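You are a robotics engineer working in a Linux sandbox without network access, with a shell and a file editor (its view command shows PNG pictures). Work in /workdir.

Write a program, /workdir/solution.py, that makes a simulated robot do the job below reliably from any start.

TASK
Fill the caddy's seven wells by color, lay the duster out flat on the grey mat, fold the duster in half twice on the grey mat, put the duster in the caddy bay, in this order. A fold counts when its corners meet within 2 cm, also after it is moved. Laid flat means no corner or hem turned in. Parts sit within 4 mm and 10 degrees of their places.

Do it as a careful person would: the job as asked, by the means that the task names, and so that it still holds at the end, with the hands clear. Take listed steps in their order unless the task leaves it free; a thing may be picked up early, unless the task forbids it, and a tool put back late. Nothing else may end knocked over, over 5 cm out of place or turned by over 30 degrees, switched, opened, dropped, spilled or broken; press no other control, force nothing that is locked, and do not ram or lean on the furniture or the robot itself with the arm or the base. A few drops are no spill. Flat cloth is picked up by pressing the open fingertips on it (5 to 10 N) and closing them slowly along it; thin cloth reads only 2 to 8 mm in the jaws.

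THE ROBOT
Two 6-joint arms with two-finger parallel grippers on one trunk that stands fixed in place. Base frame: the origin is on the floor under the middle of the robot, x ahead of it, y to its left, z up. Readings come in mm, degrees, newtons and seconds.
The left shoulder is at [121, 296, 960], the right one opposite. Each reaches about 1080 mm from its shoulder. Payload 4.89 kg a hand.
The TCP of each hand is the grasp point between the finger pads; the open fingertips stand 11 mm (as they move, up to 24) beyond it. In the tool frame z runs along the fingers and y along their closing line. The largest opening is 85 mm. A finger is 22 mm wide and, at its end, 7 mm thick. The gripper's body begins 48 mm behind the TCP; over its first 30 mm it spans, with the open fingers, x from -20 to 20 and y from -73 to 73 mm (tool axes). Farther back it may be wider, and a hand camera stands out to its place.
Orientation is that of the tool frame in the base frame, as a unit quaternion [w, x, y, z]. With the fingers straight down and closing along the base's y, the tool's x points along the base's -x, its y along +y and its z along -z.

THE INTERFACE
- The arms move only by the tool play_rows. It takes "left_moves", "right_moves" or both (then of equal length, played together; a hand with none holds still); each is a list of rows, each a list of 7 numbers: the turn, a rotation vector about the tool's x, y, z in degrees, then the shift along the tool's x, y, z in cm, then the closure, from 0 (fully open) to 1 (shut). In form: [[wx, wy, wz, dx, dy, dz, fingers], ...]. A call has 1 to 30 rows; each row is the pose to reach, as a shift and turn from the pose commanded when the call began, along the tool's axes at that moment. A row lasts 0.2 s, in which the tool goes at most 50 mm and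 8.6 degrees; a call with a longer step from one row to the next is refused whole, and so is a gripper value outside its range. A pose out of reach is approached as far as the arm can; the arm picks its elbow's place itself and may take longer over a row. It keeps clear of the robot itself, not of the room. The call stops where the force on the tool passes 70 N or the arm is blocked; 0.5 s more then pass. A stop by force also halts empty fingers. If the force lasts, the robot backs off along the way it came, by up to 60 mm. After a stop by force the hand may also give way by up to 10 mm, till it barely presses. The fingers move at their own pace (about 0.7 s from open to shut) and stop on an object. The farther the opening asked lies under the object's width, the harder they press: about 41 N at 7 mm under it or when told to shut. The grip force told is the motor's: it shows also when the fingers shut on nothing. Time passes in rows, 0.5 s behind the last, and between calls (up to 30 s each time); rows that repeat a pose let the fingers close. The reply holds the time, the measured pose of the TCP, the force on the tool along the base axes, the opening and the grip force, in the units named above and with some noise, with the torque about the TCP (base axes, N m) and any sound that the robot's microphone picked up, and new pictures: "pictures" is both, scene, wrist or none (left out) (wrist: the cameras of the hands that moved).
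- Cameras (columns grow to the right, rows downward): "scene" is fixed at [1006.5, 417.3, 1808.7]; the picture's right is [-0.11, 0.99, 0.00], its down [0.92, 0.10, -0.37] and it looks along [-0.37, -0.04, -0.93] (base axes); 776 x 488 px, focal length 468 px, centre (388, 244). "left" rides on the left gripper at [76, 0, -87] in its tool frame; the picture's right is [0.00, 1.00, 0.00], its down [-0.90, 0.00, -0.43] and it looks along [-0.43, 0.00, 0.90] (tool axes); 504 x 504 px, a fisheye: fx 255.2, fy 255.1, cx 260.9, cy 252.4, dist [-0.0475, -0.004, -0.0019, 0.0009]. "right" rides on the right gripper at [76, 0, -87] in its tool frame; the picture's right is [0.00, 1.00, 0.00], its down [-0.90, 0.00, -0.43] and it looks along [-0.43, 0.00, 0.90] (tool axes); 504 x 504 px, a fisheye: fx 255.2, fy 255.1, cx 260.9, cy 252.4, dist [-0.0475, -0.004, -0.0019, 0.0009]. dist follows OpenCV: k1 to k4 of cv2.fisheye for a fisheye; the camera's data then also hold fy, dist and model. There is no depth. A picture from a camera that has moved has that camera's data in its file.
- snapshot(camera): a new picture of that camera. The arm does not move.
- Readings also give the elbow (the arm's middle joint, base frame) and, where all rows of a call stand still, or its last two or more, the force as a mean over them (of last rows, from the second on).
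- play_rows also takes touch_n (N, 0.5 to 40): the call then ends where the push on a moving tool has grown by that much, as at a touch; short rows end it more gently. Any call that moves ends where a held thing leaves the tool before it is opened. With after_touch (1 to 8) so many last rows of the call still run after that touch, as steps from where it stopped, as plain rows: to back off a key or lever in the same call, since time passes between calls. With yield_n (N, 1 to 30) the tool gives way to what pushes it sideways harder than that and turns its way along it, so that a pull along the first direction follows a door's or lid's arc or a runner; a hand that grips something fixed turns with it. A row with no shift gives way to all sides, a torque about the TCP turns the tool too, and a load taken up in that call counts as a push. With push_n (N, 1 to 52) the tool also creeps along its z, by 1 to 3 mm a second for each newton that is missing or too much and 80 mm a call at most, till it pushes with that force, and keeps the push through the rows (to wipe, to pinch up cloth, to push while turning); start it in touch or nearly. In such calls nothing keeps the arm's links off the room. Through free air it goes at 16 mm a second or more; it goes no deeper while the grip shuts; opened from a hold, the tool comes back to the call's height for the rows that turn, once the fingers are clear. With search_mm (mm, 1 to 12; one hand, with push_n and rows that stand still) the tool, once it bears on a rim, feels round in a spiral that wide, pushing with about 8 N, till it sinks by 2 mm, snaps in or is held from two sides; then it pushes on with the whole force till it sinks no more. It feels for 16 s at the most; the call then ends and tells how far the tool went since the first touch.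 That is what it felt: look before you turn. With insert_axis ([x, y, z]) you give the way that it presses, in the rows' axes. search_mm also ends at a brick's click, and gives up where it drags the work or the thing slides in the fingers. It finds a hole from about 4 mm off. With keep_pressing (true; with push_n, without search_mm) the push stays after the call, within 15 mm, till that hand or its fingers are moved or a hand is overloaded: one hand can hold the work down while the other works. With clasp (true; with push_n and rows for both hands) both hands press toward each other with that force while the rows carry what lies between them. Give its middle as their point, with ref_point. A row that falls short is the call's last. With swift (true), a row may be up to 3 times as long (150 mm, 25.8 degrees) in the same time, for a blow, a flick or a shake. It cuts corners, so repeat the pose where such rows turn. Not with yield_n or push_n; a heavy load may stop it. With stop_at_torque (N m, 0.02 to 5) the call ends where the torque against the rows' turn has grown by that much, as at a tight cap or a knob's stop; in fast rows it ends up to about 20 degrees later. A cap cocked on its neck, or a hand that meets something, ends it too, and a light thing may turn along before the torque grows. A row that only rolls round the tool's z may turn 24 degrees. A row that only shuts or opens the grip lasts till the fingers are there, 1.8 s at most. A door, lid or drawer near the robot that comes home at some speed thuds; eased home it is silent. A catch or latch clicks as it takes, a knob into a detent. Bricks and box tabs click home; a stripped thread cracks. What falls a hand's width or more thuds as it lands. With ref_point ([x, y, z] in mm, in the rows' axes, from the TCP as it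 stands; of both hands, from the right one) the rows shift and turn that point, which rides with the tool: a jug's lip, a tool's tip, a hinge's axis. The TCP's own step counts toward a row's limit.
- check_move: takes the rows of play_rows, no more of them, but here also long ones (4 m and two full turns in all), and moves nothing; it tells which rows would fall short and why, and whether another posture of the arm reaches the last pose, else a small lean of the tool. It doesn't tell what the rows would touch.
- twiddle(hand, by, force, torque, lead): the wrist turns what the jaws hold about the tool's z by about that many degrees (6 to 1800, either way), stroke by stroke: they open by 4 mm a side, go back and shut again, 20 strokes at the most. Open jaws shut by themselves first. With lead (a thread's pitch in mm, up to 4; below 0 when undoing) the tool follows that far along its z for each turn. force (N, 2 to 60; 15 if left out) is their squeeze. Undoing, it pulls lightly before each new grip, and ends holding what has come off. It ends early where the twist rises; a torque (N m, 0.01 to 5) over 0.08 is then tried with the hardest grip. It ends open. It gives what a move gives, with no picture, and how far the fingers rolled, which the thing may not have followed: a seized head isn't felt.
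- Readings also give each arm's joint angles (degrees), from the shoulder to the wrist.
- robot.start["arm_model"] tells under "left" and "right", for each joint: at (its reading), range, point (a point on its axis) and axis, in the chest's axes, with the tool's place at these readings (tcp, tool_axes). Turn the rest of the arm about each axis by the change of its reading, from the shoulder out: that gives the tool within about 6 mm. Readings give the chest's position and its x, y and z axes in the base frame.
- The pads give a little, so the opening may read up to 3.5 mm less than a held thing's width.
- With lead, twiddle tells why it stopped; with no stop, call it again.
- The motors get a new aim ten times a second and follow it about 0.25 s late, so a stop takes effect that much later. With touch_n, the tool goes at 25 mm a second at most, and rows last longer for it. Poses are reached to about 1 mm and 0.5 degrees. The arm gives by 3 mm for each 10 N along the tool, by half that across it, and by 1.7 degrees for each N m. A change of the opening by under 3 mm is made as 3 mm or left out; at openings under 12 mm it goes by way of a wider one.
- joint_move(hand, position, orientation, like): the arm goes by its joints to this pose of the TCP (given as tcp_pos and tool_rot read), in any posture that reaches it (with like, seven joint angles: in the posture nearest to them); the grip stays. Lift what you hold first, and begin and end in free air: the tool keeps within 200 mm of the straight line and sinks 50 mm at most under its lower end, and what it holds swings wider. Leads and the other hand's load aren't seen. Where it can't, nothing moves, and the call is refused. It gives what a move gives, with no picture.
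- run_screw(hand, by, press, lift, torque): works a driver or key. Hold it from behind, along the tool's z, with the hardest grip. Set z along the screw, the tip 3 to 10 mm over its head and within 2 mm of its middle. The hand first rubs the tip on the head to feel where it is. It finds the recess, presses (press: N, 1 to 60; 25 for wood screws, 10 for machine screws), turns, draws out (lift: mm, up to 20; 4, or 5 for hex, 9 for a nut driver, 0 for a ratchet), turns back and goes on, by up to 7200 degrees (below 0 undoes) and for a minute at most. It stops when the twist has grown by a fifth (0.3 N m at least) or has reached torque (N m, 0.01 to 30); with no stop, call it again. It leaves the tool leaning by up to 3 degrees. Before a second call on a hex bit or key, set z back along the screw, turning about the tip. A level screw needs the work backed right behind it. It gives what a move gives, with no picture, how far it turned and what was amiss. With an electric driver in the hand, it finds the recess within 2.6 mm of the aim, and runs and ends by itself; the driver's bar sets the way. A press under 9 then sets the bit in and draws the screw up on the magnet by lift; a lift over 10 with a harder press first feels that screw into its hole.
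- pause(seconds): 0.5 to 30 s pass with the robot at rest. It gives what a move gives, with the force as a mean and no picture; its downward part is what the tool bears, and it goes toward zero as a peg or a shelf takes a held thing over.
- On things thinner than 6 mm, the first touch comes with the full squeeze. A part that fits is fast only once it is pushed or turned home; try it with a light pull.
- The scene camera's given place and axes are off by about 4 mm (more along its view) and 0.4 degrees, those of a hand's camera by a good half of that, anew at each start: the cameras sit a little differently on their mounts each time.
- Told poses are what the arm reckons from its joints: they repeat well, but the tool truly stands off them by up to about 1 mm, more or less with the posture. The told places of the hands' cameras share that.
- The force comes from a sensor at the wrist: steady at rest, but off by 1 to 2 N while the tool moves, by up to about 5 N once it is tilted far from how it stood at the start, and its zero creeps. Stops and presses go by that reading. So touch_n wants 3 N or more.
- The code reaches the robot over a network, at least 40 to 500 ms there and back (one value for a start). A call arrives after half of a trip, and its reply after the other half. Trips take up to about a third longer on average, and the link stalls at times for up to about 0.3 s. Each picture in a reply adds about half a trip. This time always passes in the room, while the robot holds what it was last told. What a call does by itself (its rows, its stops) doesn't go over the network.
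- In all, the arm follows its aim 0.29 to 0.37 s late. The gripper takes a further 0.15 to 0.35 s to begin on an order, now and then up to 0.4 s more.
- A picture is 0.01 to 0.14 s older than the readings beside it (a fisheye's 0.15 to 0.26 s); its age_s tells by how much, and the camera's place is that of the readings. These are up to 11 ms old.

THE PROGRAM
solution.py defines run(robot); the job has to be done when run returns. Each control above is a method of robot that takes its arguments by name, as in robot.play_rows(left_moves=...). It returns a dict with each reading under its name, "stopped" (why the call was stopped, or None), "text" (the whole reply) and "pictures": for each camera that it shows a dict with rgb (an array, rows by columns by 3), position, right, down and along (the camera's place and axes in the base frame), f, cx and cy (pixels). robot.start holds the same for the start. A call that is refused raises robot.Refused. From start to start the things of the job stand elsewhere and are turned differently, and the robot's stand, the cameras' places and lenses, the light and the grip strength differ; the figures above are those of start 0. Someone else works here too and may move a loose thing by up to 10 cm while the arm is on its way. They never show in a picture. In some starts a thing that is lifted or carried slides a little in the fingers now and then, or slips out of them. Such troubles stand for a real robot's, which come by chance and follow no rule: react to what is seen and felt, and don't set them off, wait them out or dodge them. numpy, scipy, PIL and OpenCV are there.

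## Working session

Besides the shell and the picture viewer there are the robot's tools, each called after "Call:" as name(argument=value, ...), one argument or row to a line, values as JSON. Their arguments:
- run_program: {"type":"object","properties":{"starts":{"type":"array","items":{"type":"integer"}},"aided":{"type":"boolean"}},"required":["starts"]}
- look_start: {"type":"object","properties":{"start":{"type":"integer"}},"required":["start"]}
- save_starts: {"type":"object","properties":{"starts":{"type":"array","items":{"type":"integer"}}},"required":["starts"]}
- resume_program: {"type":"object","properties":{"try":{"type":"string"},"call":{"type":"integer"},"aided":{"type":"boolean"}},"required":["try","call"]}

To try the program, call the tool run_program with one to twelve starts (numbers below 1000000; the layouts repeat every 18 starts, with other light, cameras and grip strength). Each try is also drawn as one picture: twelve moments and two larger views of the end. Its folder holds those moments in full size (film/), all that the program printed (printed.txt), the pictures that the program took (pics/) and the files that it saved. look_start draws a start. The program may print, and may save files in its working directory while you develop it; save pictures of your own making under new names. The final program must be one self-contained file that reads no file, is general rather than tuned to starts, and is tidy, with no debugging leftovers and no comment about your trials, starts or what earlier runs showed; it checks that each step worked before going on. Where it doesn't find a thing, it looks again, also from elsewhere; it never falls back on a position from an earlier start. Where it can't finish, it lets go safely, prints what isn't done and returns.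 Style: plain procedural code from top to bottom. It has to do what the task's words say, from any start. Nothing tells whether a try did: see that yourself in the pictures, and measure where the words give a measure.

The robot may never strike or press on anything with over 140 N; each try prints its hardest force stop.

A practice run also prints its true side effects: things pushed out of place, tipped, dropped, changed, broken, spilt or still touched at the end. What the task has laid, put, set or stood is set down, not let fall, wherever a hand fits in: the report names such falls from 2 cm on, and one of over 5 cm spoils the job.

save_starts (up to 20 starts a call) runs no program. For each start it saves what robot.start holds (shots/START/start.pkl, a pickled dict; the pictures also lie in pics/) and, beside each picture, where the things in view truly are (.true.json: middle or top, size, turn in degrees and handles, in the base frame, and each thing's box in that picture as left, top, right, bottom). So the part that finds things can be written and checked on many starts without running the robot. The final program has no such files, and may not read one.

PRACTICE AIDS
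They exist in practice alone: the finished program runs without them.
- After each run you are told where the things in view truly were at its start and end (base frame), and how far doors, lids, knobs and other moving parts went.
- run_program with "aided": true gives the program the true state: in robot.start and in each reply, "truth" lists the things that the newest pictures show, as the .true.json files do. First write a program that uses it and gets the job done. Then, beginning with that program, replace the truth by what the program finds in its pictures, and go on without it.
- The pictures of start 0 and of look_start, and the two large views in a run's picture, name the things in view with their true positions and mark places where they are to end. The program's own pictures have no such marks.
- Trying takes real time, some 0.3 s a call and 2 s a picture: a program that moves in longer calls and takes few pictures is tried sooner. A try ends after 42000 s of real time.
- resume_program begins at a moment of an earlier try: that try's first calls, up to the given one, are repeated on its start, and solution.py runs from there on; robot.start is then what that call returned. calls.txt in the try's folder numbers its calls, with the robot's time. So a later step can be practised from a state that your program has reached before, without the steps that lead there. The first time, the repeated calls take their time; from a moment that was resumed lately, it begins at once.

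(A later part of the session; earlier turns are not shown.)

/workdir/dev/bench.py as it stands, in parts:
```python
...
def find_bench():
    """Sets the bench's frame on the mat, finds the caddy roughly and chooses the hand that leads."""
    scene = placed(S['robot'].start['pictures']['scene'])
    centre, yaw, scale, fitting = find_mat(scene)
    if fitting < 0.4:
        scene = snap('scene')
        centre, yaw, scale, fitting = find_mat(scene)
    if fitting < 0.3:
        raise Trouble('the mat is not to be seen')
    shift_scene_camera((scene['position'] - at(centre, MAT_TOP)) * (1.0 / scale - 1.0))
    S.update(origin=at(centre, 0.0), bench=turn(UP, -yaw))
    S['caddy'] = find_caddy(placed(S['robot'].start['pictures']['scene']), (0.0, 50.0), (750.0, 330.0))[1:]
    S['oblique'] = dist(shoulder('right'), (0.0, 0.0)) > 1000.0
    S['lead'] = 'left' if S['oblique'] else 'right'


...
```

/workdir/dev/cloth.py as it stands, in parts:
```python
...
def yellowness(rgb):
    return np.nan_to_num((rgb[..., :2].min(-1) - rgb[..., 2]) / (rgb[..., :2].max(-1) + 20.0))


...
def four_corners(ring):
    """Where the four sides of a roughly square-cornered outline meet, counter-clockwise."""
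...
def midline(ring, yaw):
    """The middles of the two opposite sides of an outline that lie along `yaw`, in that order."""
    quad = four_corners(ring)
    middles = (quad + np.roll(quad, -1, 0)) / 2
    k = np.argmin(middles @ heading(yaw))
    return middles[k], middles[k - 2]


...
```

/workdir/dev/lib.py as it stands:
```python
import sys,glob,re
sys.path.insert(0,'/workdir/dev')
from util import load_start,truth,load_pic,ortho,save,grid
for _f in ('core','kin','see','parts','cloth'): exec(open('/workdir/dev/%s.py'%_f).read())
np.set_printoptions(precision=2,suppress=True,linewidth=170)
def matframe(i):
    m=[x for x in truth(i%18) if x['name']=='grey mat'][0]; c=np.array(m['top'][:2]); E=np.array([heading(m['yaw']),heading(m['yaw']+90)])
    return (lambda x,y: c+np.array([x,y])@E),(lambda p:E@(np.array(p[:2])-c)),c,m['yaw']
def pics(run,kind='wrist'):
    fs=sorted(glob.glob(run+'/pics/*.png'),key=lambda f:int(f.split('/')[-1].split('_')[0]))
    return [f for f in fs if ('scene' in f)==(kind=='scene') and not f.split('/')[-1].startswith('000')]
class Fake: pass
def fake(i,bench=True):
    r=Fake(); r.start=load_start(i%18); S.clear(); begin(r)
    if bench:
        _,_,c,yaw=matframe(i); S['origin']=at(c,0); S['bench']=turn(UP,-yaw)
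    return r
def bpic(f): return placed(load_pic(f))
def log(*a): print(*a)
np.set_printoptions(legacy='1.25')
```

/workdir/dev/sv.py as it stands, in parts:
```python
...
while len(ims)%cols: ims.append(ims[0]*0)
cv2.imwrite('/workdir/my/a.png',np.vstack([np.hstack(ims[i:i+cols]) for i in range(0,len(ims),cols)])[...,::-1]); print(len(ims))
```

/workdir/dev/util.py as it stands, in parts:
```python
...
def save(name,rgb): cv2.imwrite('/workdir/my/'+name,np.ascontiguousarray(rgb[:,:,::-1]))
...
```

Call:
run_program(
  starts=[162,163,164,165,166,167,168,169,170,171,172,173],
  aided=true,
)

```text
start 162: the program ran to its end; ended at 624 s after 211 calls; force stops 0; side effects: none; picture: runs/145_start162/film.png
truly, at the start (base frame, mm): paint pot middle [902.0, 544.0, 746.0], turned -174.0 degrees; paint pot middle [1018.0, 430.0, 746.0], turned 88.0 degrees; paint pot middle [834.0, 450.0, 746.0], turned -53.0 degrees; wax stick middle [976.0, 555.0, 745.0], turned -111.0 degrees; wax stick middle [899.0, 426.0, 745.0], turned 79.0 degrees; wax stick middle [957.0, 597.0, 745.0], turned 116.0 degrees; wax stick middle [907.0, 341.0, 745.0], turned 9.0 degrees; duster middle [750.0, 270.0, 736.0], its own corners [[678.0, 295.0, 721.0], [650.0, 208.0, 721.0], [849.0, 327.0, 722.0], [785.0, 398.0, 722.0]], 35% lying open; grey mat top [582.0, 547.0, 722.0], turned -45.0 degrees; caddy bay top [862.0, 108.0, 726.0], turned -45.0 degrees; work shorts middle [310.0, 776.0, 746.0], its own corners (two of the hem, then the upper outer ends) [[384.0, 811.0, 721.0], [265.0, 680.0, 721.0], [314.0, 787.0, 741.0], [342.0, 773.0, 748.0]], the middle of its top edge [389.0, 798.0, 744.0], 21% lying open
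truly, at the end (base frame, mm): paint pot middle [902.0, 544.0, 746.0], turned -174.0 degrees; paint pot middle [1018.0, 430.0, 746.0], turned 88.0 degrees; paint pot middle [834.0, 450.0, 746.0], turned -53.0 degrees; wax stick middle [976.0, 555.0, 745.0], turned -111.0 degrees; wax stick middle [899.0, 426.0, 745.0], turned 79.0 degrees; wax stick middle [957.0, 597.0, 745.0], turned 116.0 degrees; wax stick middle [907.0, 341.0, 745.0], turned 9.0 degrees; duster middle [865.0, 109.0, 729.0], its own corners [[870.0, 208.0, 729.0], [866.0, 192.0, 729.0], [860.0, 205.0, 730.0], [863.0, 203.0, 728.0]], 28% lying open; grey mat top [582.0, 547.0, 722.0], turned -45.0 degrees; caddy bay top [862.0, 108.0, 726.0], turned -45.0 degrees; touch-up caddy middle [906.0, 152.0, 738.0], turned -45.0 degrees

start 163: the program ran to its end; ended at 294 s after 115 calls; force stops 0; side effects: none; picture: runs/145_start163/film.png
truly, at the start (base frame, mm): paint pot middle [1038.0, -258.0, 746.0], turned 143.0 degrees; paint pot middle [924.0, -332.0, 746.0], turned -59.0 degrees; paint pot middle [851.0, -309.0, 746.0], turned 107.0 degrees; wax stick middle [900.0, -214.0, 745.0], turned -147.0 degrees; wax stick middle [949.0, -224.0, 745.0], turned -159.0 degrees; wax stick middle [1002.0, -322.0, 745.0], turned 23.0 degrees; wax stick middle [954.0, -394.0, 745.0], turned -109.0 degrees; duster middle [661.0, -273.0, 737.0], its own corners [[633.0, -238.0, 721.0], [553.0, -273.0, 721.0], [793.0, -291.0, 721.0], [759.0, -189.0, 722.0]], 32% lying open; grey mat top [798.0, 25.0, 722.0], turned -90.0 degrees; caddy bay top [686.0, -483.0, 726.0], turned -90.0 degrees; touch-up caddy middle [748.0, -483.0, 738.0], turned -90.0 degrees; work shorts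 middle [768.0, 380.0, 746.0], its own corners (two of the hem, then the upper outer ends) [[845.0, 352.0, 721.0], [668.0, 344.0, 721.0], [779.0, 384.0, 741.0], [789.0, 355.0, 748.0]], the middle of its top edge [840.0, 339.0, 744.0], 21% lying open
truly, at the end (base frame, mm): paint pot middle [1038.0, -258.0, 746.0], turned 143.0 degrees; paint pot middle [924.0, -332.0, 746.0], turned -59.0 degrees; paint pot middle [851.0, -309.0, 746.0], turned 107.0 degrees; wax stick middle [900.0, -214.0, 745.0], turned -147.0 degrees; wax stick middle [949.0, -224.0, 745.0], turned -159.0 degrees; wax stick middle [1002.0, -322.0, 745.0], turned 23.0 degrees; wax stick middle [954.0, -394.0, 745.0], turned -109.0 degrees; duster middle [690.0, -484.0, 729.0], its own corners [[759.0, -420.0, 727.0], [757.0, -415.0, 727.0], [762.0, -414.0, 727.0], [758.0, -411.0, 729.0]], 26% lying open; grey mat top [798.0, 25.0, 722.0], turned -90.0 degrees; caddy bay top [686.0, -483.0, 726.0], turned -90.0 degrees; touch-up caddy middle [748.0, -483.0, 738.0], turned -90.0 degrees

start 164: the program ran to its end; ended at 310 s after 118 calls; force stops 0; side effects: none; picture: runs/145_start164/film.png
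truly, at the start (base frame, mm): paint pot middle [976.0, 505.0, 746.0], turned -54.0 degrees; paint pot middle [882.0, 413.0, 746.0], turned -129.0 degrees; paint pot middle [1037.0, 422.0, 746.0], turned 6.0 degrees; wax stick middle [801.0, 396.0, 745.0], turned -110.0 degrees; wax stick middle [822.0, 462.0, 745.0], turned 156.0 degrees; wax stick middle [890.0, 506.0, 745.0], turned -163.0 degrees; wax stick middle [864.0, 334.0, 745.0], turned 62.0 degrees; duster middle [702.0, 249.0, 734.0], its own corners [[645.0, 282.0, 721.0], [618.0, 176.0, 721.0], [809.0, 311.0, 722.0], [704.0, 382.0, 722.0]], 36% lying open; grey mat top [582.0, 547.0, 722.0], turned -45.0 degrees; caddy bay top [862.0, 108.0, 726.0], turned -45.0 degrees; work shorts middle [310.0, 776.0, 746.0], its own corners (two of the hem, then the upper outer ends) [[384.0, 811.0, 721.0], [265.0, 680.0, 721.0], [314.0, 787.0, 741.0], [342.0, 773.0, 748.0]], the middle of its top edge [389.0, 799.0, 744.0], 21% lying open; touch-up caddy middle [906.0, 152.0, 738.0], turned -45.0 degrees
truly, at the end (base frame, mm): paint pot middle [976.0, 505.0, 746.0], turned -54.0 degrees; paint pot middle [882.0, 413.0, 746.0], turned -129.0 degrees; paint pot middle [1037.0, 422.0, 746.0], turned 6.0 degrees; wax stick middle [801.0, 396.0, 745.0], turned -110.0 degrees; wax stick middle [822.0, 462.0, 745.0], turned 156.0 degrees; wax stick middle [890.0, 506.0, 745.0], turned -163.0 degrees; wax stick middle [864.0, 334.0, 745.0], turned 62.0 degrees; duster middle [864.0, 104.0, 729.0], its own corners [[859.0, 205.0, 727.0], [856.0, 192.0, 729.0], [871.0, 204.0, 727.0], [864.0, 203.0, 727.0]], 26% lying open; grey mat top [582.0, 547.0, 722.0], turned -45.0 degrees; caddy bay top [862.0, 108.0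, 726.0], turned -45.0 degrees; touch-up caddy middle [906.0, 152.0, 738.0], turned -45.0 degrees

start 165: the program ran to its end; ended at 385 s after 143 calls; force stops 0; side effects: none; picture: runs/145_start165/film.png
truly, at the start (base frame, mm): paint pot middle [931.0, -249.0, 746.0], turned -151.0 degrees; paint pot middle [926.0, -325.0, 746.0], turned 73.0 degrees; paint pot middle [1018.0, -252.0, 746.0], turned 13.0 degrees; wax stick middle [869.0, -263.0, 745.0], turned -116.0 degrees; wax stick middle [827.0, -264.0, 745.0], turned -18.0 degrees; wax stick middle [1026.0, -364.0, 745.0], turned 45.0 degrees; wax stick middle [830.0, -346.0, 745.0], turned -105.0 degrees; duster middle [654.0, -272.0, 735.0], its own corners [[638.0, -208.0, 721.0], [557.0, -256.0, 721.0], [773.0, -309.0, 721.0], [727.0, -180.0, 722.0]], 32% lying open; grey mat top [798.0, 25.0, 722.0], turned -90.0 degrees; caddy bay top [686.0, -483.0, 726.0], turned -90.0 degrees; touch-up caddy middle [748.0, -483.0, 738.0], turned -90.0 degrees
truly, at the end (base frame, mm): paint pot middle [931.0, -249.0, 746.0], turned -151.0 degrees; paint pot middle [926.0, -325.0, 746.0], turned 73.0 degrees; paint pot middle [1018.0, -252.0, 746.0], turned 13.0 degrees; wax stick middle [869.0, -263.0, 745.0], turned -116.0 degrees; wax stick middle [827.0, -264.0, 745.0], turned -18.0 degrees; wax stick middle [1026.0, -364.0, 745.0], turned 45.0 degrees; wax stick middle [830.0, -346.0, 745.0], turned -105.0 degrees; duster middle [659.0, -28.0, 731.0], its own corners [[593.0, 39.0, 724.0], [591.0, 31.0, 731.0], [606.0, 43.0, 733.0], [603.0, 39.0, 723.0]], 22% lying open; grey mat top [798.0, 25.0, 722.0], turned -90.0 degrees; caddy bay top [686.0, -483.0, 726.0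], turned -90.0 degrees; work shorts middle [768.0, 380.0, 746.0], its own corners (two of the hem, then the upper outer ends) [[845.0, 352.0, 721.0], [668.0, 344.0, 721.0], [779.0, 384.0, 741.0], [789.0, 355.0, 748.0]], the middle of its top edge [840.0, 339.0, 744.0], 21% lying open

start 166: the program ran to its end; ended at 313 s after 118 calls; force stops 0; side effects: none; picture: runs/145_start166/film.png
truly, at the start (base frame, mm): paint pot middle [943.0, 476.0, 746.0], turned 171.0 degrees; paint pot middle [767.0, 414.0, 746.0], turned -110.0 degrees; paint pot middle [876.0, 512.0, 746.0], turned -42.0 degrees; wax stick middle [897.0, 418.0, 745.0], turned -79.0 degrees; wax stick middle [1024.0, 444.0, 745.0], turned -57.0 degrees; wax stick middle [818.0, 451.0, 745.0], turned 143.0 degrees; wax stick middle [993.0, 343.0, 745.0], turned 149.0 degrees; duster middle [702.0, 254.0, 734.0], its own corners [[618.0, 275.0, 721.0], [609.0, 188.0, 721.0], [796.0, 315.0, 721.0], [699.0, 380.0, 728.0]], 37% lying open; grey mat top [582.0, 547.0, 722.0], turned -45.0 degrees; caddy bay top [862.0, 108.0, 726.0], turned -45.0 degrees
truly, at the end (base frame, mm): paint pot middle [943.0, 476.0, 746.0], turned 171.0 degrees; paint pot middle [767.0, 414.0, 746.0], turned -110.0 degrees; paint pot middle [876.0, 512.0, 746.0], turned -42.0 degrees; wax stick middle [897.0, 418.0, 745.0], turned -79.0 degrees; wax stick middle [1024.0, 444.0, 745.0], turned -57.0 degrees; wax stick middle [818.0, 451.0, 745.0], turned 143.0 degrees; wax stick middle [993.0, 343.0, 745.0], turned 149.0 degrees; duster middle [862.0, 110.0, 729.0], its own corners [[862.0, 210.0, 727.0], [864.0, 208.0, 729.0], [867.0, 208.0, 727.0], [860.0, 206.0, 727.0]],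 26% lying open; grey mat top [582.0, 547.0, 722.0], turned -45.0 degrees; caddy bay top [862.0, 108.0, 726.0], turned -45.0 degrees; touch-up caddy middle [906.0, 152.0, 738.0], turned -45.0 degrees

start 167: the program ran to its end; ended at 632 s after 239 calls; force stops 0; side effects: none; picture: runs/145_start167/film.png
truly, at the start (base frame, mm): paint pot middle [936.0, 420.0, 746.0], turned 73.0 degrees; paint pot middle [863.0, 345.0, 746.0], turned -86.0 degrees; paint pot middle [847.0, 467.0, 746.0], turned -79.0 degrees; wax stick middle [1041.0, 483.0, 745.0], turned 9.0 degrees; wax stick middle [928.0, 497.0, 745.0], turned 20.0 degrees; wax stick middle [898.0, 585.0, 745.0], turned -138.0 degrees; wax stick middle [793.0, 375.0, 745.0], turned -44.0 degrees; duster middle [707.0, 240.0, 736.0], its own corners [[630.0, 251.0, 721.0], [630.0, 160.0, 721.0], [795.0, 314.0, 721.0], [693.0, 366.0, 722.0]], 36% lying open; grey mat top [582.0, 547.0, 722.0], turned -45.0 degrees; caddy bay top [862.0, 108.0, 726.0], turned -45.0 degrees; work shorts middle [310.0, 776.0, 746.0], its own corners (two of the hem, then the upper outer ends) [[384.0, 811.0, 721.0], [265.0, 680.0, 721.0], [314.0, 787.0, 741.0], [342.0, 773.0, 748.0]], the middle of its top edge [389.0, 798.0, 744.0], 21% lying open
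truly, at the end (base frame, mm): paint pot middle [936.0, 420.0, 746.0], turned 73.0 degrees; paint pot middle [863.0, 345.0, 746.0], turned -86.0 degrees; paint pot middle [847.0, 467.0, 746.0], turned -79.0 degrees; wax stick middle [1041.0, 483.0, 745.0], turned 9.0 degrees; wax stick middle [928.0, 497.0, 745.0], turned 20.0 degrees; wax stick middle [898.0, 585.0, 745.0], turned -138.0 degrees; wax stick middle [793.0, 375.0, 745.0], turned -44.0 degrees; duster middle [569.0, 373.0, 729.0], its own corners [[472.0, 375.0, 729.0], [472.0, 368.0, 723.0], [479.0, 385.0, 723.0], [483.0, 390.0, 729.0]], 24% lying open; grey mat top [582.0, 547.0, 722.0], turned -45.0 degrees; caddy bay top [862.0, 108.0, 726.0], turned -45.0 degrees; touch-up caddy middle [906.0, 152.0, 738.0], turned -45.0 degrees

start 168: the program ran to its end; ended at 295 s after 115 calls; force stops 0; side effects: none; picture: runs/145_start168/film.png
truly, at the start (base frame, mm): paint pot middle [918.0, -287.0, 746.0], turned 0.0 degrees; paint pot middle [859.0, -245.0, 746.0], turned -91.0 degrees; paint pot middle [976.0, -399.0, 746.0], turned 124.0 degrees; wax stick middle [851.0, -353.0, 745.0], turned -121.0 degrees; wax stick middle [915.0, -385.0, 745.0], turned 36.0 degrees; wax stick middle [990.0, -343.0, 745.0], turned 77.0 degrees; wax stick middle [832.0, -303.0, 745.0], turned -73.0 degrees; duster middle [671.0, -317.0, 735.0], its own corners [[634.0, -251.0, 721.0], [564.0, -301.0, 721.0], [776.0, -351.0, 721.0], [789.0, -227.0, 722.0]], 37% lying open; grey mat top [798.0, -25.0, 722.0], turned -90.0 degrees; caddy bay top [686.0, -533.0, 726.0], turned -90.0 degrees; touch-up caddy middle [748.0, -533.0, 738.0], turned -90.0 degrees
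truly, at the end (base frame, mm): paint pot middle [918.0, -287.0, 746.0], turned 0.0 degrees; paint pot middle [859.0, -245.0, 746.0], turned -91.0 degrees; paint pot middle [976.0, -399.0, 746.0], turned 124.0 degrees; wax stick middle [851.0, -353.0, 745.0], turned -121.0 degrees; wax stick middle [915.0, -385.0, 745.0], turned 36.0 degrees; wax stick middle [990.0, -343.0, 745.0], turned 77.0 degrees; wax stick middle [832.0, -303.0, 745.0], turned -73.0 degrees; duster middle [688.0, -535.0, 729.0], its own corners [[760.0, -469.0, 727.0], [755.0, -466.0, 727.0], [754.0, -463.0, 729.0], [754.0, -462.0, 731.0]], 26% lying open; grey mat top [798.0, -25.0, 722.0], turned -90.0 degrees; caddy bay top [686.0, -533.0, 726.0], turned -90.0 degrees; touch-up caddy middle [748.0, -533.0, 738.0], turned -90.0 degrees

start 169: the program ran to its end; ended at 360 s after 141 calls; force stops 0; side effects: none; picture: runs/145_start169/film.png
truly, at the start (base frame, mm): paint pot middle [1065.0, -389.0, 746.0], turned -119.0 degrees; paint pot middle [873.0, -339.0, 746.0], turned -111.0 degrees; paint pot middle [923.0, -250.0, 746.0], turned -110.0 degrees; wax stick middle [970.0, -359.0, 745.0], turned -23.0 degrees; wax stick middle [861.0, -268.0, 745.0], turned -41.0 degrees; wax stick middle [998.0, -273.0, 745.0], turned -60.0 degrees; wax stick middle [943.0, -404.0, 745.0], turned -59.0 degrees; duster middle [674.0, -317.0, 735.0], its own corners [[637.0, -254.0, 721.0], [563.0, -313.0, 721.0], [805.0, -355.0, 721.0], [771.0, -225.0, 726.0]], 34% lying open; grey mat top [798.0, -25.0, 722.0], turned -90.0 degrees; caddy bay top [686.0, -533.0, 726.0], turned -90.0 degrees; touch-up caddy middle [748.0, -533.0, 738.0], turned -90.0 degrees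; work shorts middle [768.0, 330.0, 746.0], its own corners (two of the hem, then the upper outer ends) [[845.0, 302.0, 721.0], [668.0, 294.0, 721.0], [779.0, 334.0, 741.0], [789.0, 305.0, 748.0]], the middle of its top edge [840.0, 289.0, 744.0], 21% lying open
truly, at the end (base frame, mm): paint pot middle [1065.0, -389.0, 746.0], turned -119.0 degrees; paint pot middle [873.0, -339.0, 746.0], turned -111.0 degrees; paint pot middle [923.0, -250.0, 746.0], turned -110.0 degrees; wax stick middle [970.0, -359.0, 745.0], turned -23.0 degrees; wax stick middle [861.0, -268.0, 745.0], turned -41.0 degrees; wax stick middle [998.0, -273.0, 745.0], turned -60.0 degrees; wax stick middle [943.0, -404.0, 745.0], turned -59.0 degrees; duster middle [648.0, -62.0, 728.0], its own corners [[596.0, 15.0, 723.0], [588.0, 9.0, 725.0], [583.0, 8.0, 727.0], [608.0, 9.0, 727.0]], 22% lying open; grey mat top [798.0, -25.0, 722.0], turned -90.0 degrees; caddy bay top [686.0, -533.0, 726.0], turned -90.0 degrees; work shorts middle [768.0, 330.0, 746.0], its own corners (two of the hem, then the upper outer ends) [[845.0, 302.0, 721.0], [668.0, 294.0, 721.0], [779.0, 334.0, 741.0], [789.0, 305.0, 748.0]], the middle of its top edge [840.0, 289.0, 744.0], 21% lying open

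start 170: the program ran to its end; ended at 579 s after 228 calls; force stops 0; side effects: none; picture: runs/145_start170/film.png
truly, at the start (base frame, mm): paint pot middle [954.0, 484.0, 746.0], turned 107.0 degrees; paint pot middle [877.0, 432.0, 746.0], turned 144.0 degrees; paint pot middle [829.0, 476.0, 746.0], turned -65.0 degrees; wax stick middle [841.0, 364.0, 745.0], turned 125.0 degrees; wax stick middle [800.0, 432.0, 745.0], turned -42.0 degrees; wax stick middle [1023.0, 472.0, 745.0], turned 164.0 degrees; wax stick middle [812.0, 393.0, 745.0], turned -44.0 degrees; duster middle [708.0, 234.0, 736.0], its own corners [[627.0, 238.0, 721.0], [631.0, 159.0, 721.0], [794.0, 302.0, 721.0], [736.0, 354.0, 722.0]], 32% lying open; grey mat top [582.0, 547.0, 722.0], turned -45.0 degrees; caddy bay top [862.0, 108.0, 726.0], turned -45.0 degrees; work shorts middle [310.0, 776.0, 746.0], its own corners (two of the hem, then the upper outer ends) [[384.0, 811.0, 721.0], [265.0, 680.0, 721.0], [314.0, 787.0, 741.0], [342.0, 773.0, 748.0]], the middle of its top edge [389.0, 798.0, 744.0], 21% lying open
truly, at the end (base frame, mm): paint pot middle [954.0, 484.0, 746.0], turned 107.0 degrees; paint pot middle [877.0, 432.0, 746.0], turned 144.0 degrees; paint pot middle [829.0, 476.0, 746.0], turned -65.0 degrees; wax stick middle [841.0, 364.0, 745.0], turned 125.0 degrees; wax stick middle [800.0, 432.0, 745.0], turned -42.0 degrees; wax stick middle [1023.0, 472.0, 745.0], turned 164.0 degrees; wax stick middle [812.0, 393.0, 745.0], turned -44.0 degrees; duster middle [571.0, 365.0, 728.0], its own corners [[477.0, 368.0, 735.0], [488.0, 374.0, 732.0], [482.0, 371.0, 728.0], [481.0, 358.0, 732.0]], 22% lying open; grey mat top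 [582.0, 547.0, 722.0], turned -45.0 degrees; caddy bay top [862.0, 108.0, 726.0], turned -45.0 degrees; touch-up caddy middle [906.0, 152.0, 738.0], turned -45.0 degrees

start 171: the program ran to its end; ended at 436 s after 170 calls; force stops 0; side effects: none; picture: runs/145_start171/film.png
truly, at the start (base frame, mm): paint pot middle [837.0, -380.0, 746.0], turned 84.0 degrees; paint pot middle [1025.0, -562.0, 746.0], turned 155.0 degrees; paint pot middle [904.0, -407.0, 746.0], turned 91.0 degrees; wax stick middle [984.0, -450.0, 745.0], turned -4.0 degrees; wax stick middle [886.0, -360.0, 745.0], turned -100.0 degrees; wax stick middle [1026.0, -389.0, 745.0], turned -118.0 degrees; wax stick middle [878.0, -458.0, 745.0], turned -95.0 degrees; duster middle [693.0, -421.0, 735.0], its own corners [[646.0, -349.0, 721.0], [598.0, -427.0, 720.0], [822.0, -448.0, 721.0], [801.0, -345.0, 722.0]], 34% lying open; grey mat top [798.0, -125.0, 722.0], turned -90.0 degrees; caddy bay top [686.0, -633.0, 726.0], turned -90.0 degrees
truly, at the end (base frame, mm): paint pot middle [837.0, -381.0, 746.0], turned 85.0 degrees; paint pot middle [1025.0, -562.0, 746.0], turned 155.0 degrees; paint pot middle [904.0, -407.0, 746.0], turned 91.0 degrees; wax stick middle [984.0, -450.0, 745.0], turned -4.0 degrees; wax stick middle [886.0, -360.0, 745.0], turned -100.0 degrees; wax stick middle [1026.0, -389.0, 745.0], turned -118.0 degrees; wax stick middle [878.0, -458.0, 745.0], turned -95.0 degrees; duster middle [646.0, -173.0, 728.0], its own corners [[597.0, -92.0, 729.0], [592.0, -109.0, 732.0], [581.0, -105.0, 724.0], [597.0, -104.0, 722.0]], 22% lying open; grey mat top [798.0, -125.0, 722.0], turned -90.0 degrees; caddy bay top [686.0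, -633.0, 726.0], turned -90.0 degrees; work shorts middle [768.0, 230.0, 746.0], its own corners (two of the hem, then the upper outer ends) [[845.0, 202.0, 721.0], [668.0, 194.0, 721.0], [779.0, 234.0, 741.0], [789.0, 205.0, 748.0]], the middle of its top edge [840.0, 189.0, 744.0], 21% lying open

start 172: the program ran to its end; ended at 626 s after 244 calls; force stops 0; side effects: none; picture: runs/145_start172/film.png
truly, at the start (base frame, mm): paint pot middle [1065.0, -381.0, 746.0], turned 90.0 degrees; paint pot middle [1067.0, -164.0, 746.0], turned -118.0 degrees; paint pot middle [944.0, -281.0, 746.0], turned -90.0 degrees; wax stick middle [845.0, -281.0, 745.0], turned -37.0 degrees; wax stick middle [864.0, -209.0, 745.0], turned -16.0 degrees; wax stick middle [821.0, -357.0, 745.0], turned 4.0 degrees; wax stick middle [968.0, -348.0, 745.0], turned -57.0 degrees; duster middle [652.0, -273.0, 734.0], its own corners [[615.0, -212.0, 721.0], [559.0, -262.0, 720.0], [769.0, -301.0, 721.0], [726.0, -175.0, 721.0]], 34% lying open; grey mat top [798.0, 25.0, 722.0], turned -90.0 degrees; caddy bay top [686.0, -483.0, 726.0], turned -90.0 degrees; touch-up caddy middle [748.0, -483.0, 738.0], turned -90.0 degrees; work shorts middle [768.0, 380.0, 746.0], its own corners (two of the hem, then the upper outer ends) [[845.0, 352.0, 721.0], [668.0, 344.0, 721.0], [779.0, 384.0, 741.0], [789.0, 355.0, 748.0]], the middle of its top edge [840.0, 339.0, 744.0], 21% lying open
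truly, at the end (base frame, mm): paint pot middle [1065.0, -381.0, 746.0], turned 90.0 degrees; paint pot middle [1067.0, -164.0, 746.0], turned -118.0 degrees; paint pot middle [944.0, -281.0, 746.0], turned -90.0 degrees; wax stick middle [845.0, -281.0, 745.0], turned -37.0 degrees; wax stick middle [864.0, -209.0, 745.0], turned -16.0 degrees; wax stick middle [821.0, -357.0, 745.0], turned 4.0 degrees; wax stick middle [968.0, -348.0, 745.0], turned -57.0 degrees; duster middle [661.0, -32.0, 731.0], its own corners [[603.0, 34.0, 723.0], [622.0, 38.0, 724.0], [605.0, 33.0, 732.0], [603.0, 31.0, 730.0]], 19% lying open; grey mat top [798.0, 25.0, 722.0], turned -90.0 degrees; caddy bay top [686.0, -483.0, 726.0], turned -90.0 degrees; work shorts middle [768.0, 380.0, 746.0], its own corners (two of the hem, then the upper outer ends) [[845.0, 352.0, 721.0], [668.0, 344.0, 721.0], [779.0, 384.0, 741.0], [789.0, 355.0, 748.0]], the middle of its top edge [840.0, 339.0, 744.0], 21% lying open

start 173: the program ran to its end; ended at 383 s after 146 calls; force stops 0; side effects: none; picture: runs/145_start173/film.png
truly, at the start (base frame, mm): paint pot middle [877.0, 428.0, 746.0], turned -40.0 degrees; paint pot middle [923.0, 493.0, 746.0], turned 109.0 degrees; paint pot middle [976.0, 416.0, 746.0], turned 28.0 degrees; wax stick middle [830.0, 452.0, 745.0], turned 123.0 degrees; wax stick middle [1029.0, 341.0, 745.0], turned 178.0 degrees; wax stick middle [796.0, 419.0, 745.0], turned 172.0 degrees; wax stick middle [863.0, 328.0, 745.0], turned -44.0 degrees; duster middle [693.0, 249.0, 733.0], its own corners [[626.0, 272.0, 721.0], [609.0, 181.0, 721.0], [793.0, 318.0, 722.0], [709.0, 378.0, 722.0]], 37% lying open; grey mat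 top [582.0, 547.0, 722.0], turned -45.0 degrees; caddy bay top [862.0, 108.0, 726.0], turned -45.0 degrees; touch-up caddy middle [906.0, 152.0, 738.0], turned -45.0 degrees
truly, at the end (base frame, mm): paint pot middle [877.0, 428.0, 746.0], turned -40.0 degrees; paint pot middle [923.0, 493.0, 746.0], turned 109.0 degrees; paint pot middle [976.0, 416.0, 746.0], turned 28.0 degrees; wax stick middle [830.0, 452.0, 745.0], turned 123.0 degrees; wax stick middle [1029.0, 341.0, 745.0], turned 178.0 degrees; wax stick middle [796.0, 419.0, 745.0], turned 172.0 degrees; wax stick middle [863.0, 328.0, 745.0], turned -44.0 degrees; duster middle [597.0, 354.0, 729.0], its own corners [[487.0, 380.0, 723.0], [650.0, 342.0, 735.0], [516.0, 300.0, 723.0], [493.0, 357.0, 723.0]], 29% lying open; grey mat top [582.0, 547.0, 722.0], turned -45.0 degrees; caddy bay top [862.0, 108.0, 726.0], turned -45.0 degrees
```

```bash
cd /workdir/dev; W=400 python3 st.py 145; grep -h felt ../runs/145_*/log.txt; python3 t26.py 145
```

```text
162 D # bias 8.0 # bench [-0.7 -0.8] 0.49 35 d 79 L4.5 98(13) L2.2 100(14) L5.9 96(17) L2.4 99(14) F 50/p25 # over [22. 18.] # faces [3.6, 2.1] 26/a15 P26/a15 s3.3 # bay [154. 157. 172. 156.] [-76.53 -83.26] [82.88 87.73] B28/a16
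163 H # bias 8.0 # bench [ 2.3 -0.1] 0.11 32 d 77 L2.5 98(5) F 50/p8 # over [17. 20.] # faces [2.4, 2.4] 26/a8 P26/a8 s3.6 # bay [161. 153. 155. 159.] [-79.34 -78.37] [82.58 84.1 ] B26/a9
164 D # bias 3.0 # bench [ 2.8 -0.1] 0.1 36 d 82 L2.8 SHORT 98(8) F 50/p14 # over [20. 21.] # faces [2.9, 1.9] 27/a12 P27/a12 s4.0 # bay [154. 152. 161. 158.] [-74.73 -86.72] [87.26 77.26] B26/a19
165 H # bias 3.0 # bench [ 1.6 -1. ] 0.21 32 d 73 L2.5 99(6) F 49/p18 # over [18. 17.] # faces [2.4, 2.0] 26/a10 P26/a10 s3.2 26/a15 P26/a15 s2.0 24/a16 P24/a16 s1.6
166 D # bias 8.0 # bench [ 0.9 -0.6] 0.24 37 d 73 L2.7 99(6) F 49/p9 # over [23. 21.] # faces [2.4, 2.4] 26/a12 P26/a12 s3.5 # bay [154. 154. 153. 154.] [-75.87 -80.21] [82.73 79.31] B26/a7
167 D # bias 3.0 # bench [-2.3 0.3] -0.04 36 d 69 L4.9 90(10) L1.9 97(10) L2.2 98(14) L5.3 100(5) F 51/p6 # over [19. 15.] # faces [2.7, 2.1] 26/a12 P26/a12 s6.3 26/a23 P26/a23 s1.7 24/a24 P24/a24 s1.7
168 H # bias 3.0 # bench [ 2.3 -1. ] 0.38 37 d 67 L2.4 98(4) F 51/p6 # over [15. 20.] # faces [2.1, 2.1] 26/a8 P26/a8 s2.7 # bay [158. 159. 159. 155.] [-78.36 -84.3 ] [84.58 83.7 ] B26/a10
169 H # bias 3.0 # bench [0.5 0.3] -0.16 34 d 67 L4.3 98(6) F 51/p13 # over [16. 17.] # faces [2.4, 2.1] 26/a6 P26/a6 s3.5 25/a19 P25/a19 s2.1 23/a25 P23/a25 s2.1
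170 D # bias 8.0 # bench [-3. 0.8] 0.06 32 d 68 L8.1n 90(19) L5.6 99(14) L4.8 99(14) L6.5 99(7) F 52/p8 # over [15. 17.] # faces [2.9, 2.2] 26/a15 P26/a15 s7.2 24/a20 P24/a20 s1.4 22/a18 P22/a18 s1.4
171 H # bias 3.0 # bench [-0.3 0.8] -0.24 34 d 52 L3.2 96(14) L2.0 99(11) F 49/p14 # over [15. 14.] # faces [3.0, 1.9] 27/a16 P27/a16 s6.3 25/a20 P25/a20 s2.2 23/a20 P23/a20 s1.9
172 H # bias 3.0 # bench [0.9 1.2] -0.39 34 d 52 L6.4 51 L8.2 94(7) L1.9 85 L3.9 89(8) L5.0 98(9) F 48/p12 # over [19. 18.] # faces [2.3, 2.3] 25/a10 P25/a10 s2.1 23/a19 P23/a19 s2.1 21/a21 P21/a21 s2.1
173 D # bias 3.0 # bench [-0.4 2.1] -0.41 37 d 58 L6.9 92(9) L1.8 99(8) F 50/p20 # over [ 9. 12.] # faces [1.7, 2.0] 30 P30 s7.3 29 TROUBLE
  29 felt True 1.2 1.2 [ 0.3 -0.6  0.7]
  26 felt True -10.4 -9.0 [-0.2 -0.6 -0.2]
  24 felt True -0.2 -2.9 [ 0.1 -1.   0.1]
  31 felt True 4.3 3.2 [ 0.1 -0.9  0.2]
  23 felt True -5.2 -6.9 [ 0.2 -0.1 -0.2]
  24 felt True -3.6 -1.3 [-0.1 -1.   0.1]
  26 felt True 2.7 4.8 [-0.1 -0.6  0.5]
  26 felt True -7.1 -3.2 [-0.5 -0.6 -0.2]
  23 felt True 4.2 5.7 [ 0.1 -0.8 -0.1]
  27 felt True 2.4 2.0 [ 0.1 -0.7  0.2]
  27 felt True -1.3 -1.2 [ 0.1 -0.5 -0.8]
  23 felt True -1.7 1.0 [ 0.1 -1.3  0.3]
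```

```bash
cd /workdir/dev; for s in 165 169 167 171 168 173; do echo == $s; grep -A7 -m1 " stow " ../runs/145_start$s/log.txt | cut -c1-200; done; grep -A8 "# over" ../runs/145_start173/log.txt | cut -c1-200; ls ../runs/145_start165/pics | tail -22 | tr '\n' ' '
```

```text
== 165
 291 stow True
 291 TRUE packet (-12,-194,2) (-5,-195,9) (-13,-193,11) (-11,-193,1) top 15.0 open 0.26 pairs 8 all 10 w 15.6 0.0
 300   pressed 3.3 [-0.1  0.2 17.4]
 303   scooped 3.2 [ 0.8  8.5 16.1] 
 305 TRUE scooped (-13,-199,2) (-6,-200,9) (-16,-186,12) (-11,-194,1) top 34.0 open 0.25 pairs 14 all 17 w 15.6 2.0
 315 TRUE survey (-13,-200,2) (-6,-200,9) (-16,-188,12) (-11,-194,1) top 20.0 open 0.26 pairs 13 all 15 w 15.6 31.6
 323 close 0.236 [138.3 144.9 145.3 152.4] [[135, -195], [129, -56], [-16, -54], [-17, -200]] off [-0.8 -0.7]
 323 folded? 0.236 [-10.7  -4.1  -3.7   3.4] [3.8 2.4 3.6 7.2] 4.6
== 169
 275 stow True
 275 TRUE packet (-39,-197,1) (-33,-195,2) (-35,-200,3) (-38,-194,3) top 13.0 open 0.26 pairs 5 all 6 w 15.7 0.0
 283   pressed 3.1 [ 1.3  1.  16.9]
 286   scooped 3.5 [ 0.3  9.6 15.4] 
 288 TRUE scooped (-39,-197,1) (-33,-202,3) (-32,-207,5) (-30,-185,4) top 23.0 open 0.24 pairs 15 all 22 w 15.7 2.1
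 297 TRUE survey (-39,-197,1) (-33,-202,3) (-32,-207,4) (-33,-188,4) top 20.0 open 0.25 pairs 11 all 19 w 15.7 31.8
 304 close 0.236 [142.4 142.5 141.8 151.3] [[113, -205], [113, -63], [-29, -59], [-38, -200]] off [-0. -5.]
 304 folded? 0.236 [-7.2 -6.6 -6.5  2.3] [6.4 3.5 2.1 5.9] 9.1
== 167
 514 stow True
 514 TRUE packet (37,-186,4) (48,-191,1) (41,-182,2) (36,-189,6) top 21.0 open 0.26 pairs 11 all 12 w 0.0 16.0
 530   pressed 3.2 [-3.1  3.  16.8]
 533   scooped 6.3 [-2.8  8.5 16.6] 
 536 TRUE scooped (41,-193,7) (47,-199,2) (39,-184,3) (42,-174,7) top 26.0 open 0.25 pairs 11 all 25 w 1.7 16.0
 546 TRUE survey (41,-193,6) (46,-198,1) (39,-184,3) (41,-177,7) top 28.0 open 0.26 pairs 8 all 23 w 31.5 16.0
 555 close 0.241 [137.  142.8 156.2 151.4] [[190, -193], [187, -56], [45, -40], [38, -196]] off [ 1.1 -4.1]
 555 folded? 0.241 [-12.   -6.2   2.4   7.2] [4.7 0.4 4.5 8.9] 8.5
== 171
 348 stow True
 348 TRUE packet (-24,-192,11) (-12,-182,6) (-16,-197,4) (-18,-193,1) top 15.0 open 0.27 pairs 15 all 16 w 15.9 0.0
 356   pressed 2.8 [ 1.5 -0.3 17.8]
 359   scooped 6.3 [ 0.5  8.  14.9] 
 361 TRUE scooped (-30,-186,8) (-12,-189,11) (-17,-201,3) (-18,-193,1) top 38.0 open 0.24 pairs 15 all 20 w 15.9 1.5
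 370 TRUE survey (-30,-186,8) (-12,-189,11) (-17,-201,3) (-18,-193,1) top 32.0 open 0.25 pairs 15 all 20 w 15.9 31.4
 378 close 0.225 [130.7 143.  139.1 158.6] [[131, -198], [123, -67], [-20, -62], [-28, -201]] off [0.7 0.3]
 378 folded? 0.225 [-18.3  -9.9  -6.    9.6] [ 6.3  5.4  4.1 12.2] 9.3
== 168
 257 stow True
 257 TRUE packet (-28,-190,1) (-22,-192,1) (-25,-191,2) (-29,-191,5) top 13.0 open 0.26 pairs 4 all 8 w 15.9 0.0
 265   pressed 3.3 [ 1.4  2.3 15.9]
 268   scooped 2.7 [-0.1  5.4 17. ] 
 270 TRUE scooped (-27,-188,1) (-22,-191,1) (-25,-194,1) (-27,-196,4) top 17.0 open 0.24 pairs 5 all 8 w 15.9 2.7
 273 TRUE hanging (-21,-83,34) (-13,-94,30) (-17,-109,26) (-11,-112,27) top 178.0 open 0.07 pairs 14 all 31 w 15.9 2.7
 282 TRUE down (447,-36,5) (444,-41,5) (440,-42,6) (439,-42,10) top 35.0 open 0.24 pairs 5 all 11 w 15.9 2.7
 294 # bay [158. 159. 159. 155.] [-78.36 -84.3 ] [84.58 83.7 ]
== 173
 345 stow True
 345 TRUE packet (61,-190,5) (190,-88,2) (124,-215,1) (71,-196,1) top 21.0 open 0.3 pairs 142 all 164 w 0.0 16.5
 361   pressed 3.0 [-2.7  1.  16.9]
 364   scooped 7.3 [-1.3  9.  14.7] 
 365 TRUE scooped (51,-182,1) (191,-95,14) (126,-220,1) (70,-196,1) top 25.0 open 0.29 pairs 141 all 165 w 1.1 16.5
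 375 TRUE survey (49,-183,1) (192,-96,13) (126,-220,1) (70,-196,1) top 34.0 open 0.29 pairs 140 all 167 w 31.9 16.5
 383 close 0.266 [155.2 145.  130.2 194.6] [[240, -206], [207, -54], [62, -61], [46, -190]] off [ 1.4 -1.5]
 383 folded? 0.266 [-18.8  -4.    6.2  45.6] [23.5  3.2  1.9 11.1] 19.5
 284 # over [ 9. 12.]
 307 # faces [1.7, 2.0]
 307 TRUE gripped (63,-271,11) (64,-264,-2) (66,29,4) (80,21,12) top 25.0 open 0.5 pairs 18 all 300 w 1.7 2.0
 319   trailing [[66.2, -191.5], [205.0, -200.0]]
 319 TRUE back (43,-110,90) (182,-58,2) (124,-215,1) (71,-196,1) top 90.0 open 0.34 pairs 167 all 177 w 1.7 2.0
 322 TRUE laid (63,-179,19) (190,-88,2) (124,-215,1) (71,-196,1) top 26.0 open 0.29 pairs 142 all 160 w 1.7 2.0
 334 TRUE survey (61,-190,5) (190,-88,2) (124,-215,1) (71,-196,1) top 21.0 open 0.3 pairs 142 all 164 w 16.0 16.5
 342 close 0.282 [162.4 151.7 144.7 174. ] [[232, -199], [208, -38], [56, -48], [58, -193]] off [ 1.5 -2.1]
 342 folded? 0.282 [-4.3  2.7 13.4 25. ] [17.1  5.5  1.   6.1] 17.3
125_right.json 125_right.png 128_right.json 128_right.png 135_right.json 135_right.png 141_scene.json 141_scene.png 144_right.json 144_right.png 147_right.json 147_right.png 154_right.json 154_right.png 160_scene.json 160_scene.png 163_right.json 163_right.png 166_right.json 166_right.png 173_right.json 173_right.png 
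```

```bash
cd /workdir/dev; cat cn.py rr.sh; cat > mkstates.py <<'EOF'
# mkstates.py RUN... : table of packet states for resumes
from lib import *
import pickle
out={}
for run in sys.argv[1:]:
    for d in sorted(glob.glob('/workdir/runs/%s_start*'%run)):
        try: R=pickle.load(open(d+'/rings.pkl','rb'))
        except Exception: continue
        P=[r for r in R if r[1]<200]
        if not P: continue
        clock,tag,ring,C,o,B,ls=P[0]
        s=int(re.search(r'start(\d+)',d)[1])
        calls=[l for l in open(d+'/calls.txt')]
        loose,fold=midline(ring,90.)
        out[s]=dict(clock=round(clock,1),origin=o.round(2).tolist(),yaw=round(-np.degrees(np.arctan2(B[1,0],B[0,0])),3),quad=four_corners(ring).round(1).tolist(),ls={k:v.round(2).tolist() for k,v in ls.items()})
        n=min(calls,key=lambda l:abs(float((re.findall(r'([\d.]+) s',l) or [1e9])[0])-clock))
        print(d.split('/')[-1],clock,n.strip()[:80])
open('states.py','w').write('STATES=%r\n'%out)
EOF
python3 mkstates.py 145; for s in 162 163 164 165 166 167 168 169 170 171 172; do grep -A4 -m1 " stow " ../runs/145_start$s/log.txt | grep -v "stow\|pressed" | cut -c1-110 | sed "s/^/$s/"; done
```

```text
# cn.py RUN start 'pattern' [index]: snapshot call nearest to a log line
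import sys,re
d='/workdir/runs/%s_start%s/'%(sys.argv[1],sys.argv[2])
t=float([l for l in open(d+'log.txt') if sys.argv[3] in l][int(sys.argv[4]) if len(sys.argv)>4 else -1].split()[0])
print(sys.argv[2],t,[l.split()[:2] for l in open(d+'calls.txt') if 'snapshot' in l and abs(float(l.split()[1])-t)<1.6])
cd /workdir/runs; for r in "$@"; do grep -h "  scooped\|TRUE scooped\|stowed\|SHORT\|LOST\|##" ${r}_*/log.txt | cut -c6-135 | sed 's/ open.*pairs/ pairs/; s/ w [0-9. ]*$//'; done
145_start162 567.3 189 567.3 s play_rows
145_start163 253.0 94 253.0 s play_rows
145_start164 263.0 96 263.0 s play_rows
145_start165 286.5 96 286.5 s play_rows
145_start166 266.9 96 266.9 s play_rows
145_start167 510.3 189 510.3 s play_rows
145_start168 253.0 94 253.0 s play_rows
145_start169 271.2 94 271.2 s play_rows
145_start170 467.9 178 467.9 s play_rows
145_start171 344.2 123 344.2 s play_rows
145_start172 535.0 197 535.0 s play_rows
145_start173 342.1 127 342.1 s play_rows
162 572 TRUE packet (41,-192,7) (52,-181,4) (47,-192,2) (40,-184,2) top 17.0 open 0.26 pairs 11 all 15 w 0.0 15.6
162 593   scooped 3.3 [ 0.6 11.3 15.2] 
162 595 TRUE scooped (36,-194,2) (51,-185,3) (46,-198,1) (40,-184,1) top 20.0 open 0.25 pairs 14 all 17 w 3.3 15.
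163 257 TRUE packet (-19,-195,1) (-18,-196,1) (-18,-203,2) (-20,-201,4) top 15.0 open 0.26 pairs 3 all 8 w 16.0 0
163 269   scooped 3.6 [ 1.6 10.5 15.1] 
163 270 TRUE scooped (-19,-195,1) (-17,-201,1) (-17,-212,1) (-17,-209,3) top 21.0 open 0.25 pairs 6 all 17 w 16.0
164 266 TRUE packet (45,-189,1) (47,-190,2) (42,-186,1) (53,-192,1) top 18.0 open 0.27 pairs 8 all 12 w 0.0 16.0
164 285   scooped 4.0 [-0.8  6.9 15.4] 
164 286 TRUE scooped (49,-196,1) (67,-185,4) (42,-186,1) (53,-194,1) top 40.0 open 0.24 pairs 20 all 24 w 3.5 16.
165 291 TRUE packet (-12,-194,2) (-5,-195,9) (-13,-193,11) (-11,-193,1) top 15.0 open 0.26 pairs 8 all 10 w 15.6 
165 303   scooped 3.2 [ 0.8  8.5 16.1] 
165 305 TRUE scooped (-13,-199,2) (-6,-200,9) (-16,-186,12) (-11,-194,1) top 34.0 open 0.25 pairs 14 all 17 w 15.
166 270 TRUE packet (41,-193,1) (38,-189,1) (37,-183,1) (41,-181,2) top 15.0 open 0.26 pairs 5 all 12 w 0.0 16.1
166 288   scooped 3.5 [-0.8  9.7 14.9] 
166 290 TRUE scooped (40,-200,1) (38,-196,2) (37,-183,1) (41,-189,1) top 17.0 open 0.24 pairs 7 all 17 w 3.1 16.1
167 514 TRUE packet (37,-186,4) (48,-191,1) (41,-182,2) (36,-189,6) top 21.0 open 0.26 pairs 11 all 12 w 0.0 16.0
167 533   scooped 6.3 [-2.8  8.5 16.6] 
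167 536 TRUE scooped (41,-193,7) (47,-199,2) (39,-184,3) (42,-174,7) top 26.0 open 0.25 pairs 11 all 25 w 1.7 16.
168 257 TRUE packet (-28,-190,1) (-22,-192,1) (-25,-191,2) (-29,-191,5) top 13.0 open 0.26 pairs 4 all 8 w 15.9 0
168 268   scooped 2.7 [-0.1  5.4 17. ] 
168 270 TRUE scooped (-27,-188,1) (-22,-191,1) (-25,-194,1) (-27,-196,4) top 17.0 open 0.24 pairs 5 all 8 w 15.9 
169 275 TRUE packet (-39,-197,1) (-33,-195,2) (-35,-200,3) (-38,-194,3) top 13.0 open 0.26 pairs 5 all 6 w 15.7 0
169 286   scooped 3.5 [ 0.3  9.6 15.4] 
169 288 TRUE scooped (-39,-197,1) (-33,-202,3) (-32,-207,5) (-30,-185,4) top 23.0 open 0.24 pairs 15 all 22 w 15.
170 471 TRUE packet (45,-190,16) (51,-191,16) (50,-186,5) (57,-195,8) top 18.0 open 0.26 pairs 12 all 15 w 0.0 15
170 490   scooped 7.2 [-3.7  9.8 14.7] 
170 491 TRUE scooped (46,-188,13) (52,-173,8) (50,-185,6) (56,-194,9) top 23.0 open 0.24 pairs 12 all 20 w 1.4 15
171 348 TRUE packet (-24,-192,11) (-12,-182,6) (-16,-197,4) (-18,-193,1) top 15.0 open 0.27 pairs 15 all 16 w 15.
171 359   scooped 6.3 [ 0.5  8.  14.9] 
171 361 TRUE scooped (-30,-186,8) (-12,-189,11) (-17,-201,3) (-18,-193,1) top 38.0 open 0.24 pairs 15 all 20 w 15
172 539 TRUE packet (-9,-194,2) (-11,-186,9) (-7,-189,9) (-6,-191,8) top 18.0 open 0.25 pairs 7 all 10 w 16.4 0.0
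172 550   scooped 2.1 [ 2.1  9.3 15. ] 
172 552 TRUE scooped (-9,-194,1) (-13,-176,3) (-8,-192,9) (-6,-194,7) top 22.0 open 0.23 pairs 17 all 19 w 16.4 2
```

```bash
cd /workdir/dev; cat > t31.py <<'EOF'
from lib import *
import json
from PIL import Image
run=sys.argv[1]; ims=[]
for s in sys.argv[2:]:
    d='/workdir/runs/%s_start%s'%(run,s)
    fs=pics(d)
    # first low picture after the last-but close look
    low=[f for f in fs if abs(json.load(open(f[:-3]+'json'))['position'][2]-845)<12]
    f=low[0]; i=fs.index(f)
    a=np.array(Image.open(f).convert('RGB'))[130:370,140:380]
    b=np.array(Image.open(fs[i-2]).convert('RGB'))
    y=yellowness(b.astype(float))>0.4; yy,xx=np.nonzero(y[:280]); cy,cx=int(np.median(yy)),int(np.median(xx))
    b=b[max(cy-80,0):max(cy-80,0)+160,cx-80:cx+80]
    im=np.vstack([cv2.resize(b,(300,300),interpolation=cv2.INTER_CUBIC),cv2.resize(a,(300,300),interpolation=cv2.INTER_CUBIC)])
    cv2.putText(im,s,(5,20),0,.7,(255,0,0),2); ims.append(im)
Image.fromarray(np.hstack(ims)).save('/workdir/my/a.png')
EOF
python3 t31.py 145 168 166 165 169 172 170
```

```text
Traceback (most recent call last):
  File "/workdir/dev/t31.py", line 10, in <module>
    f=low[0]; i=fs.index(f)
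      ~~~^^^
IndexError: list index out of range
```

View /workdir/my/a.png

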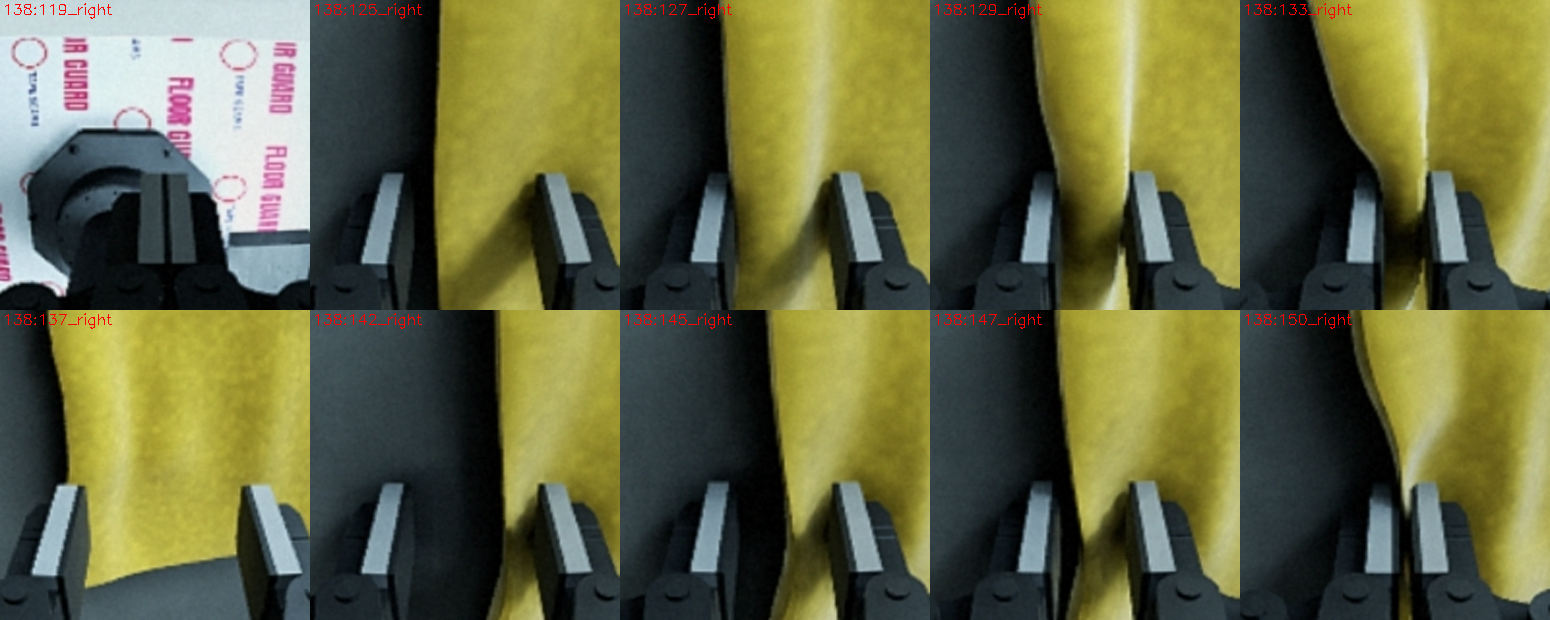

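```bash
cd /workdir/dev; sed -i "s/    low=.*/    low=[f for f in fs if load_pic(f)['position'][2]<856 and load_pic(f)['along'][2]<-.85]/" t31.py; python3 t31.py 145 168 166 165 169 172 170
```

```text
(no output)
```

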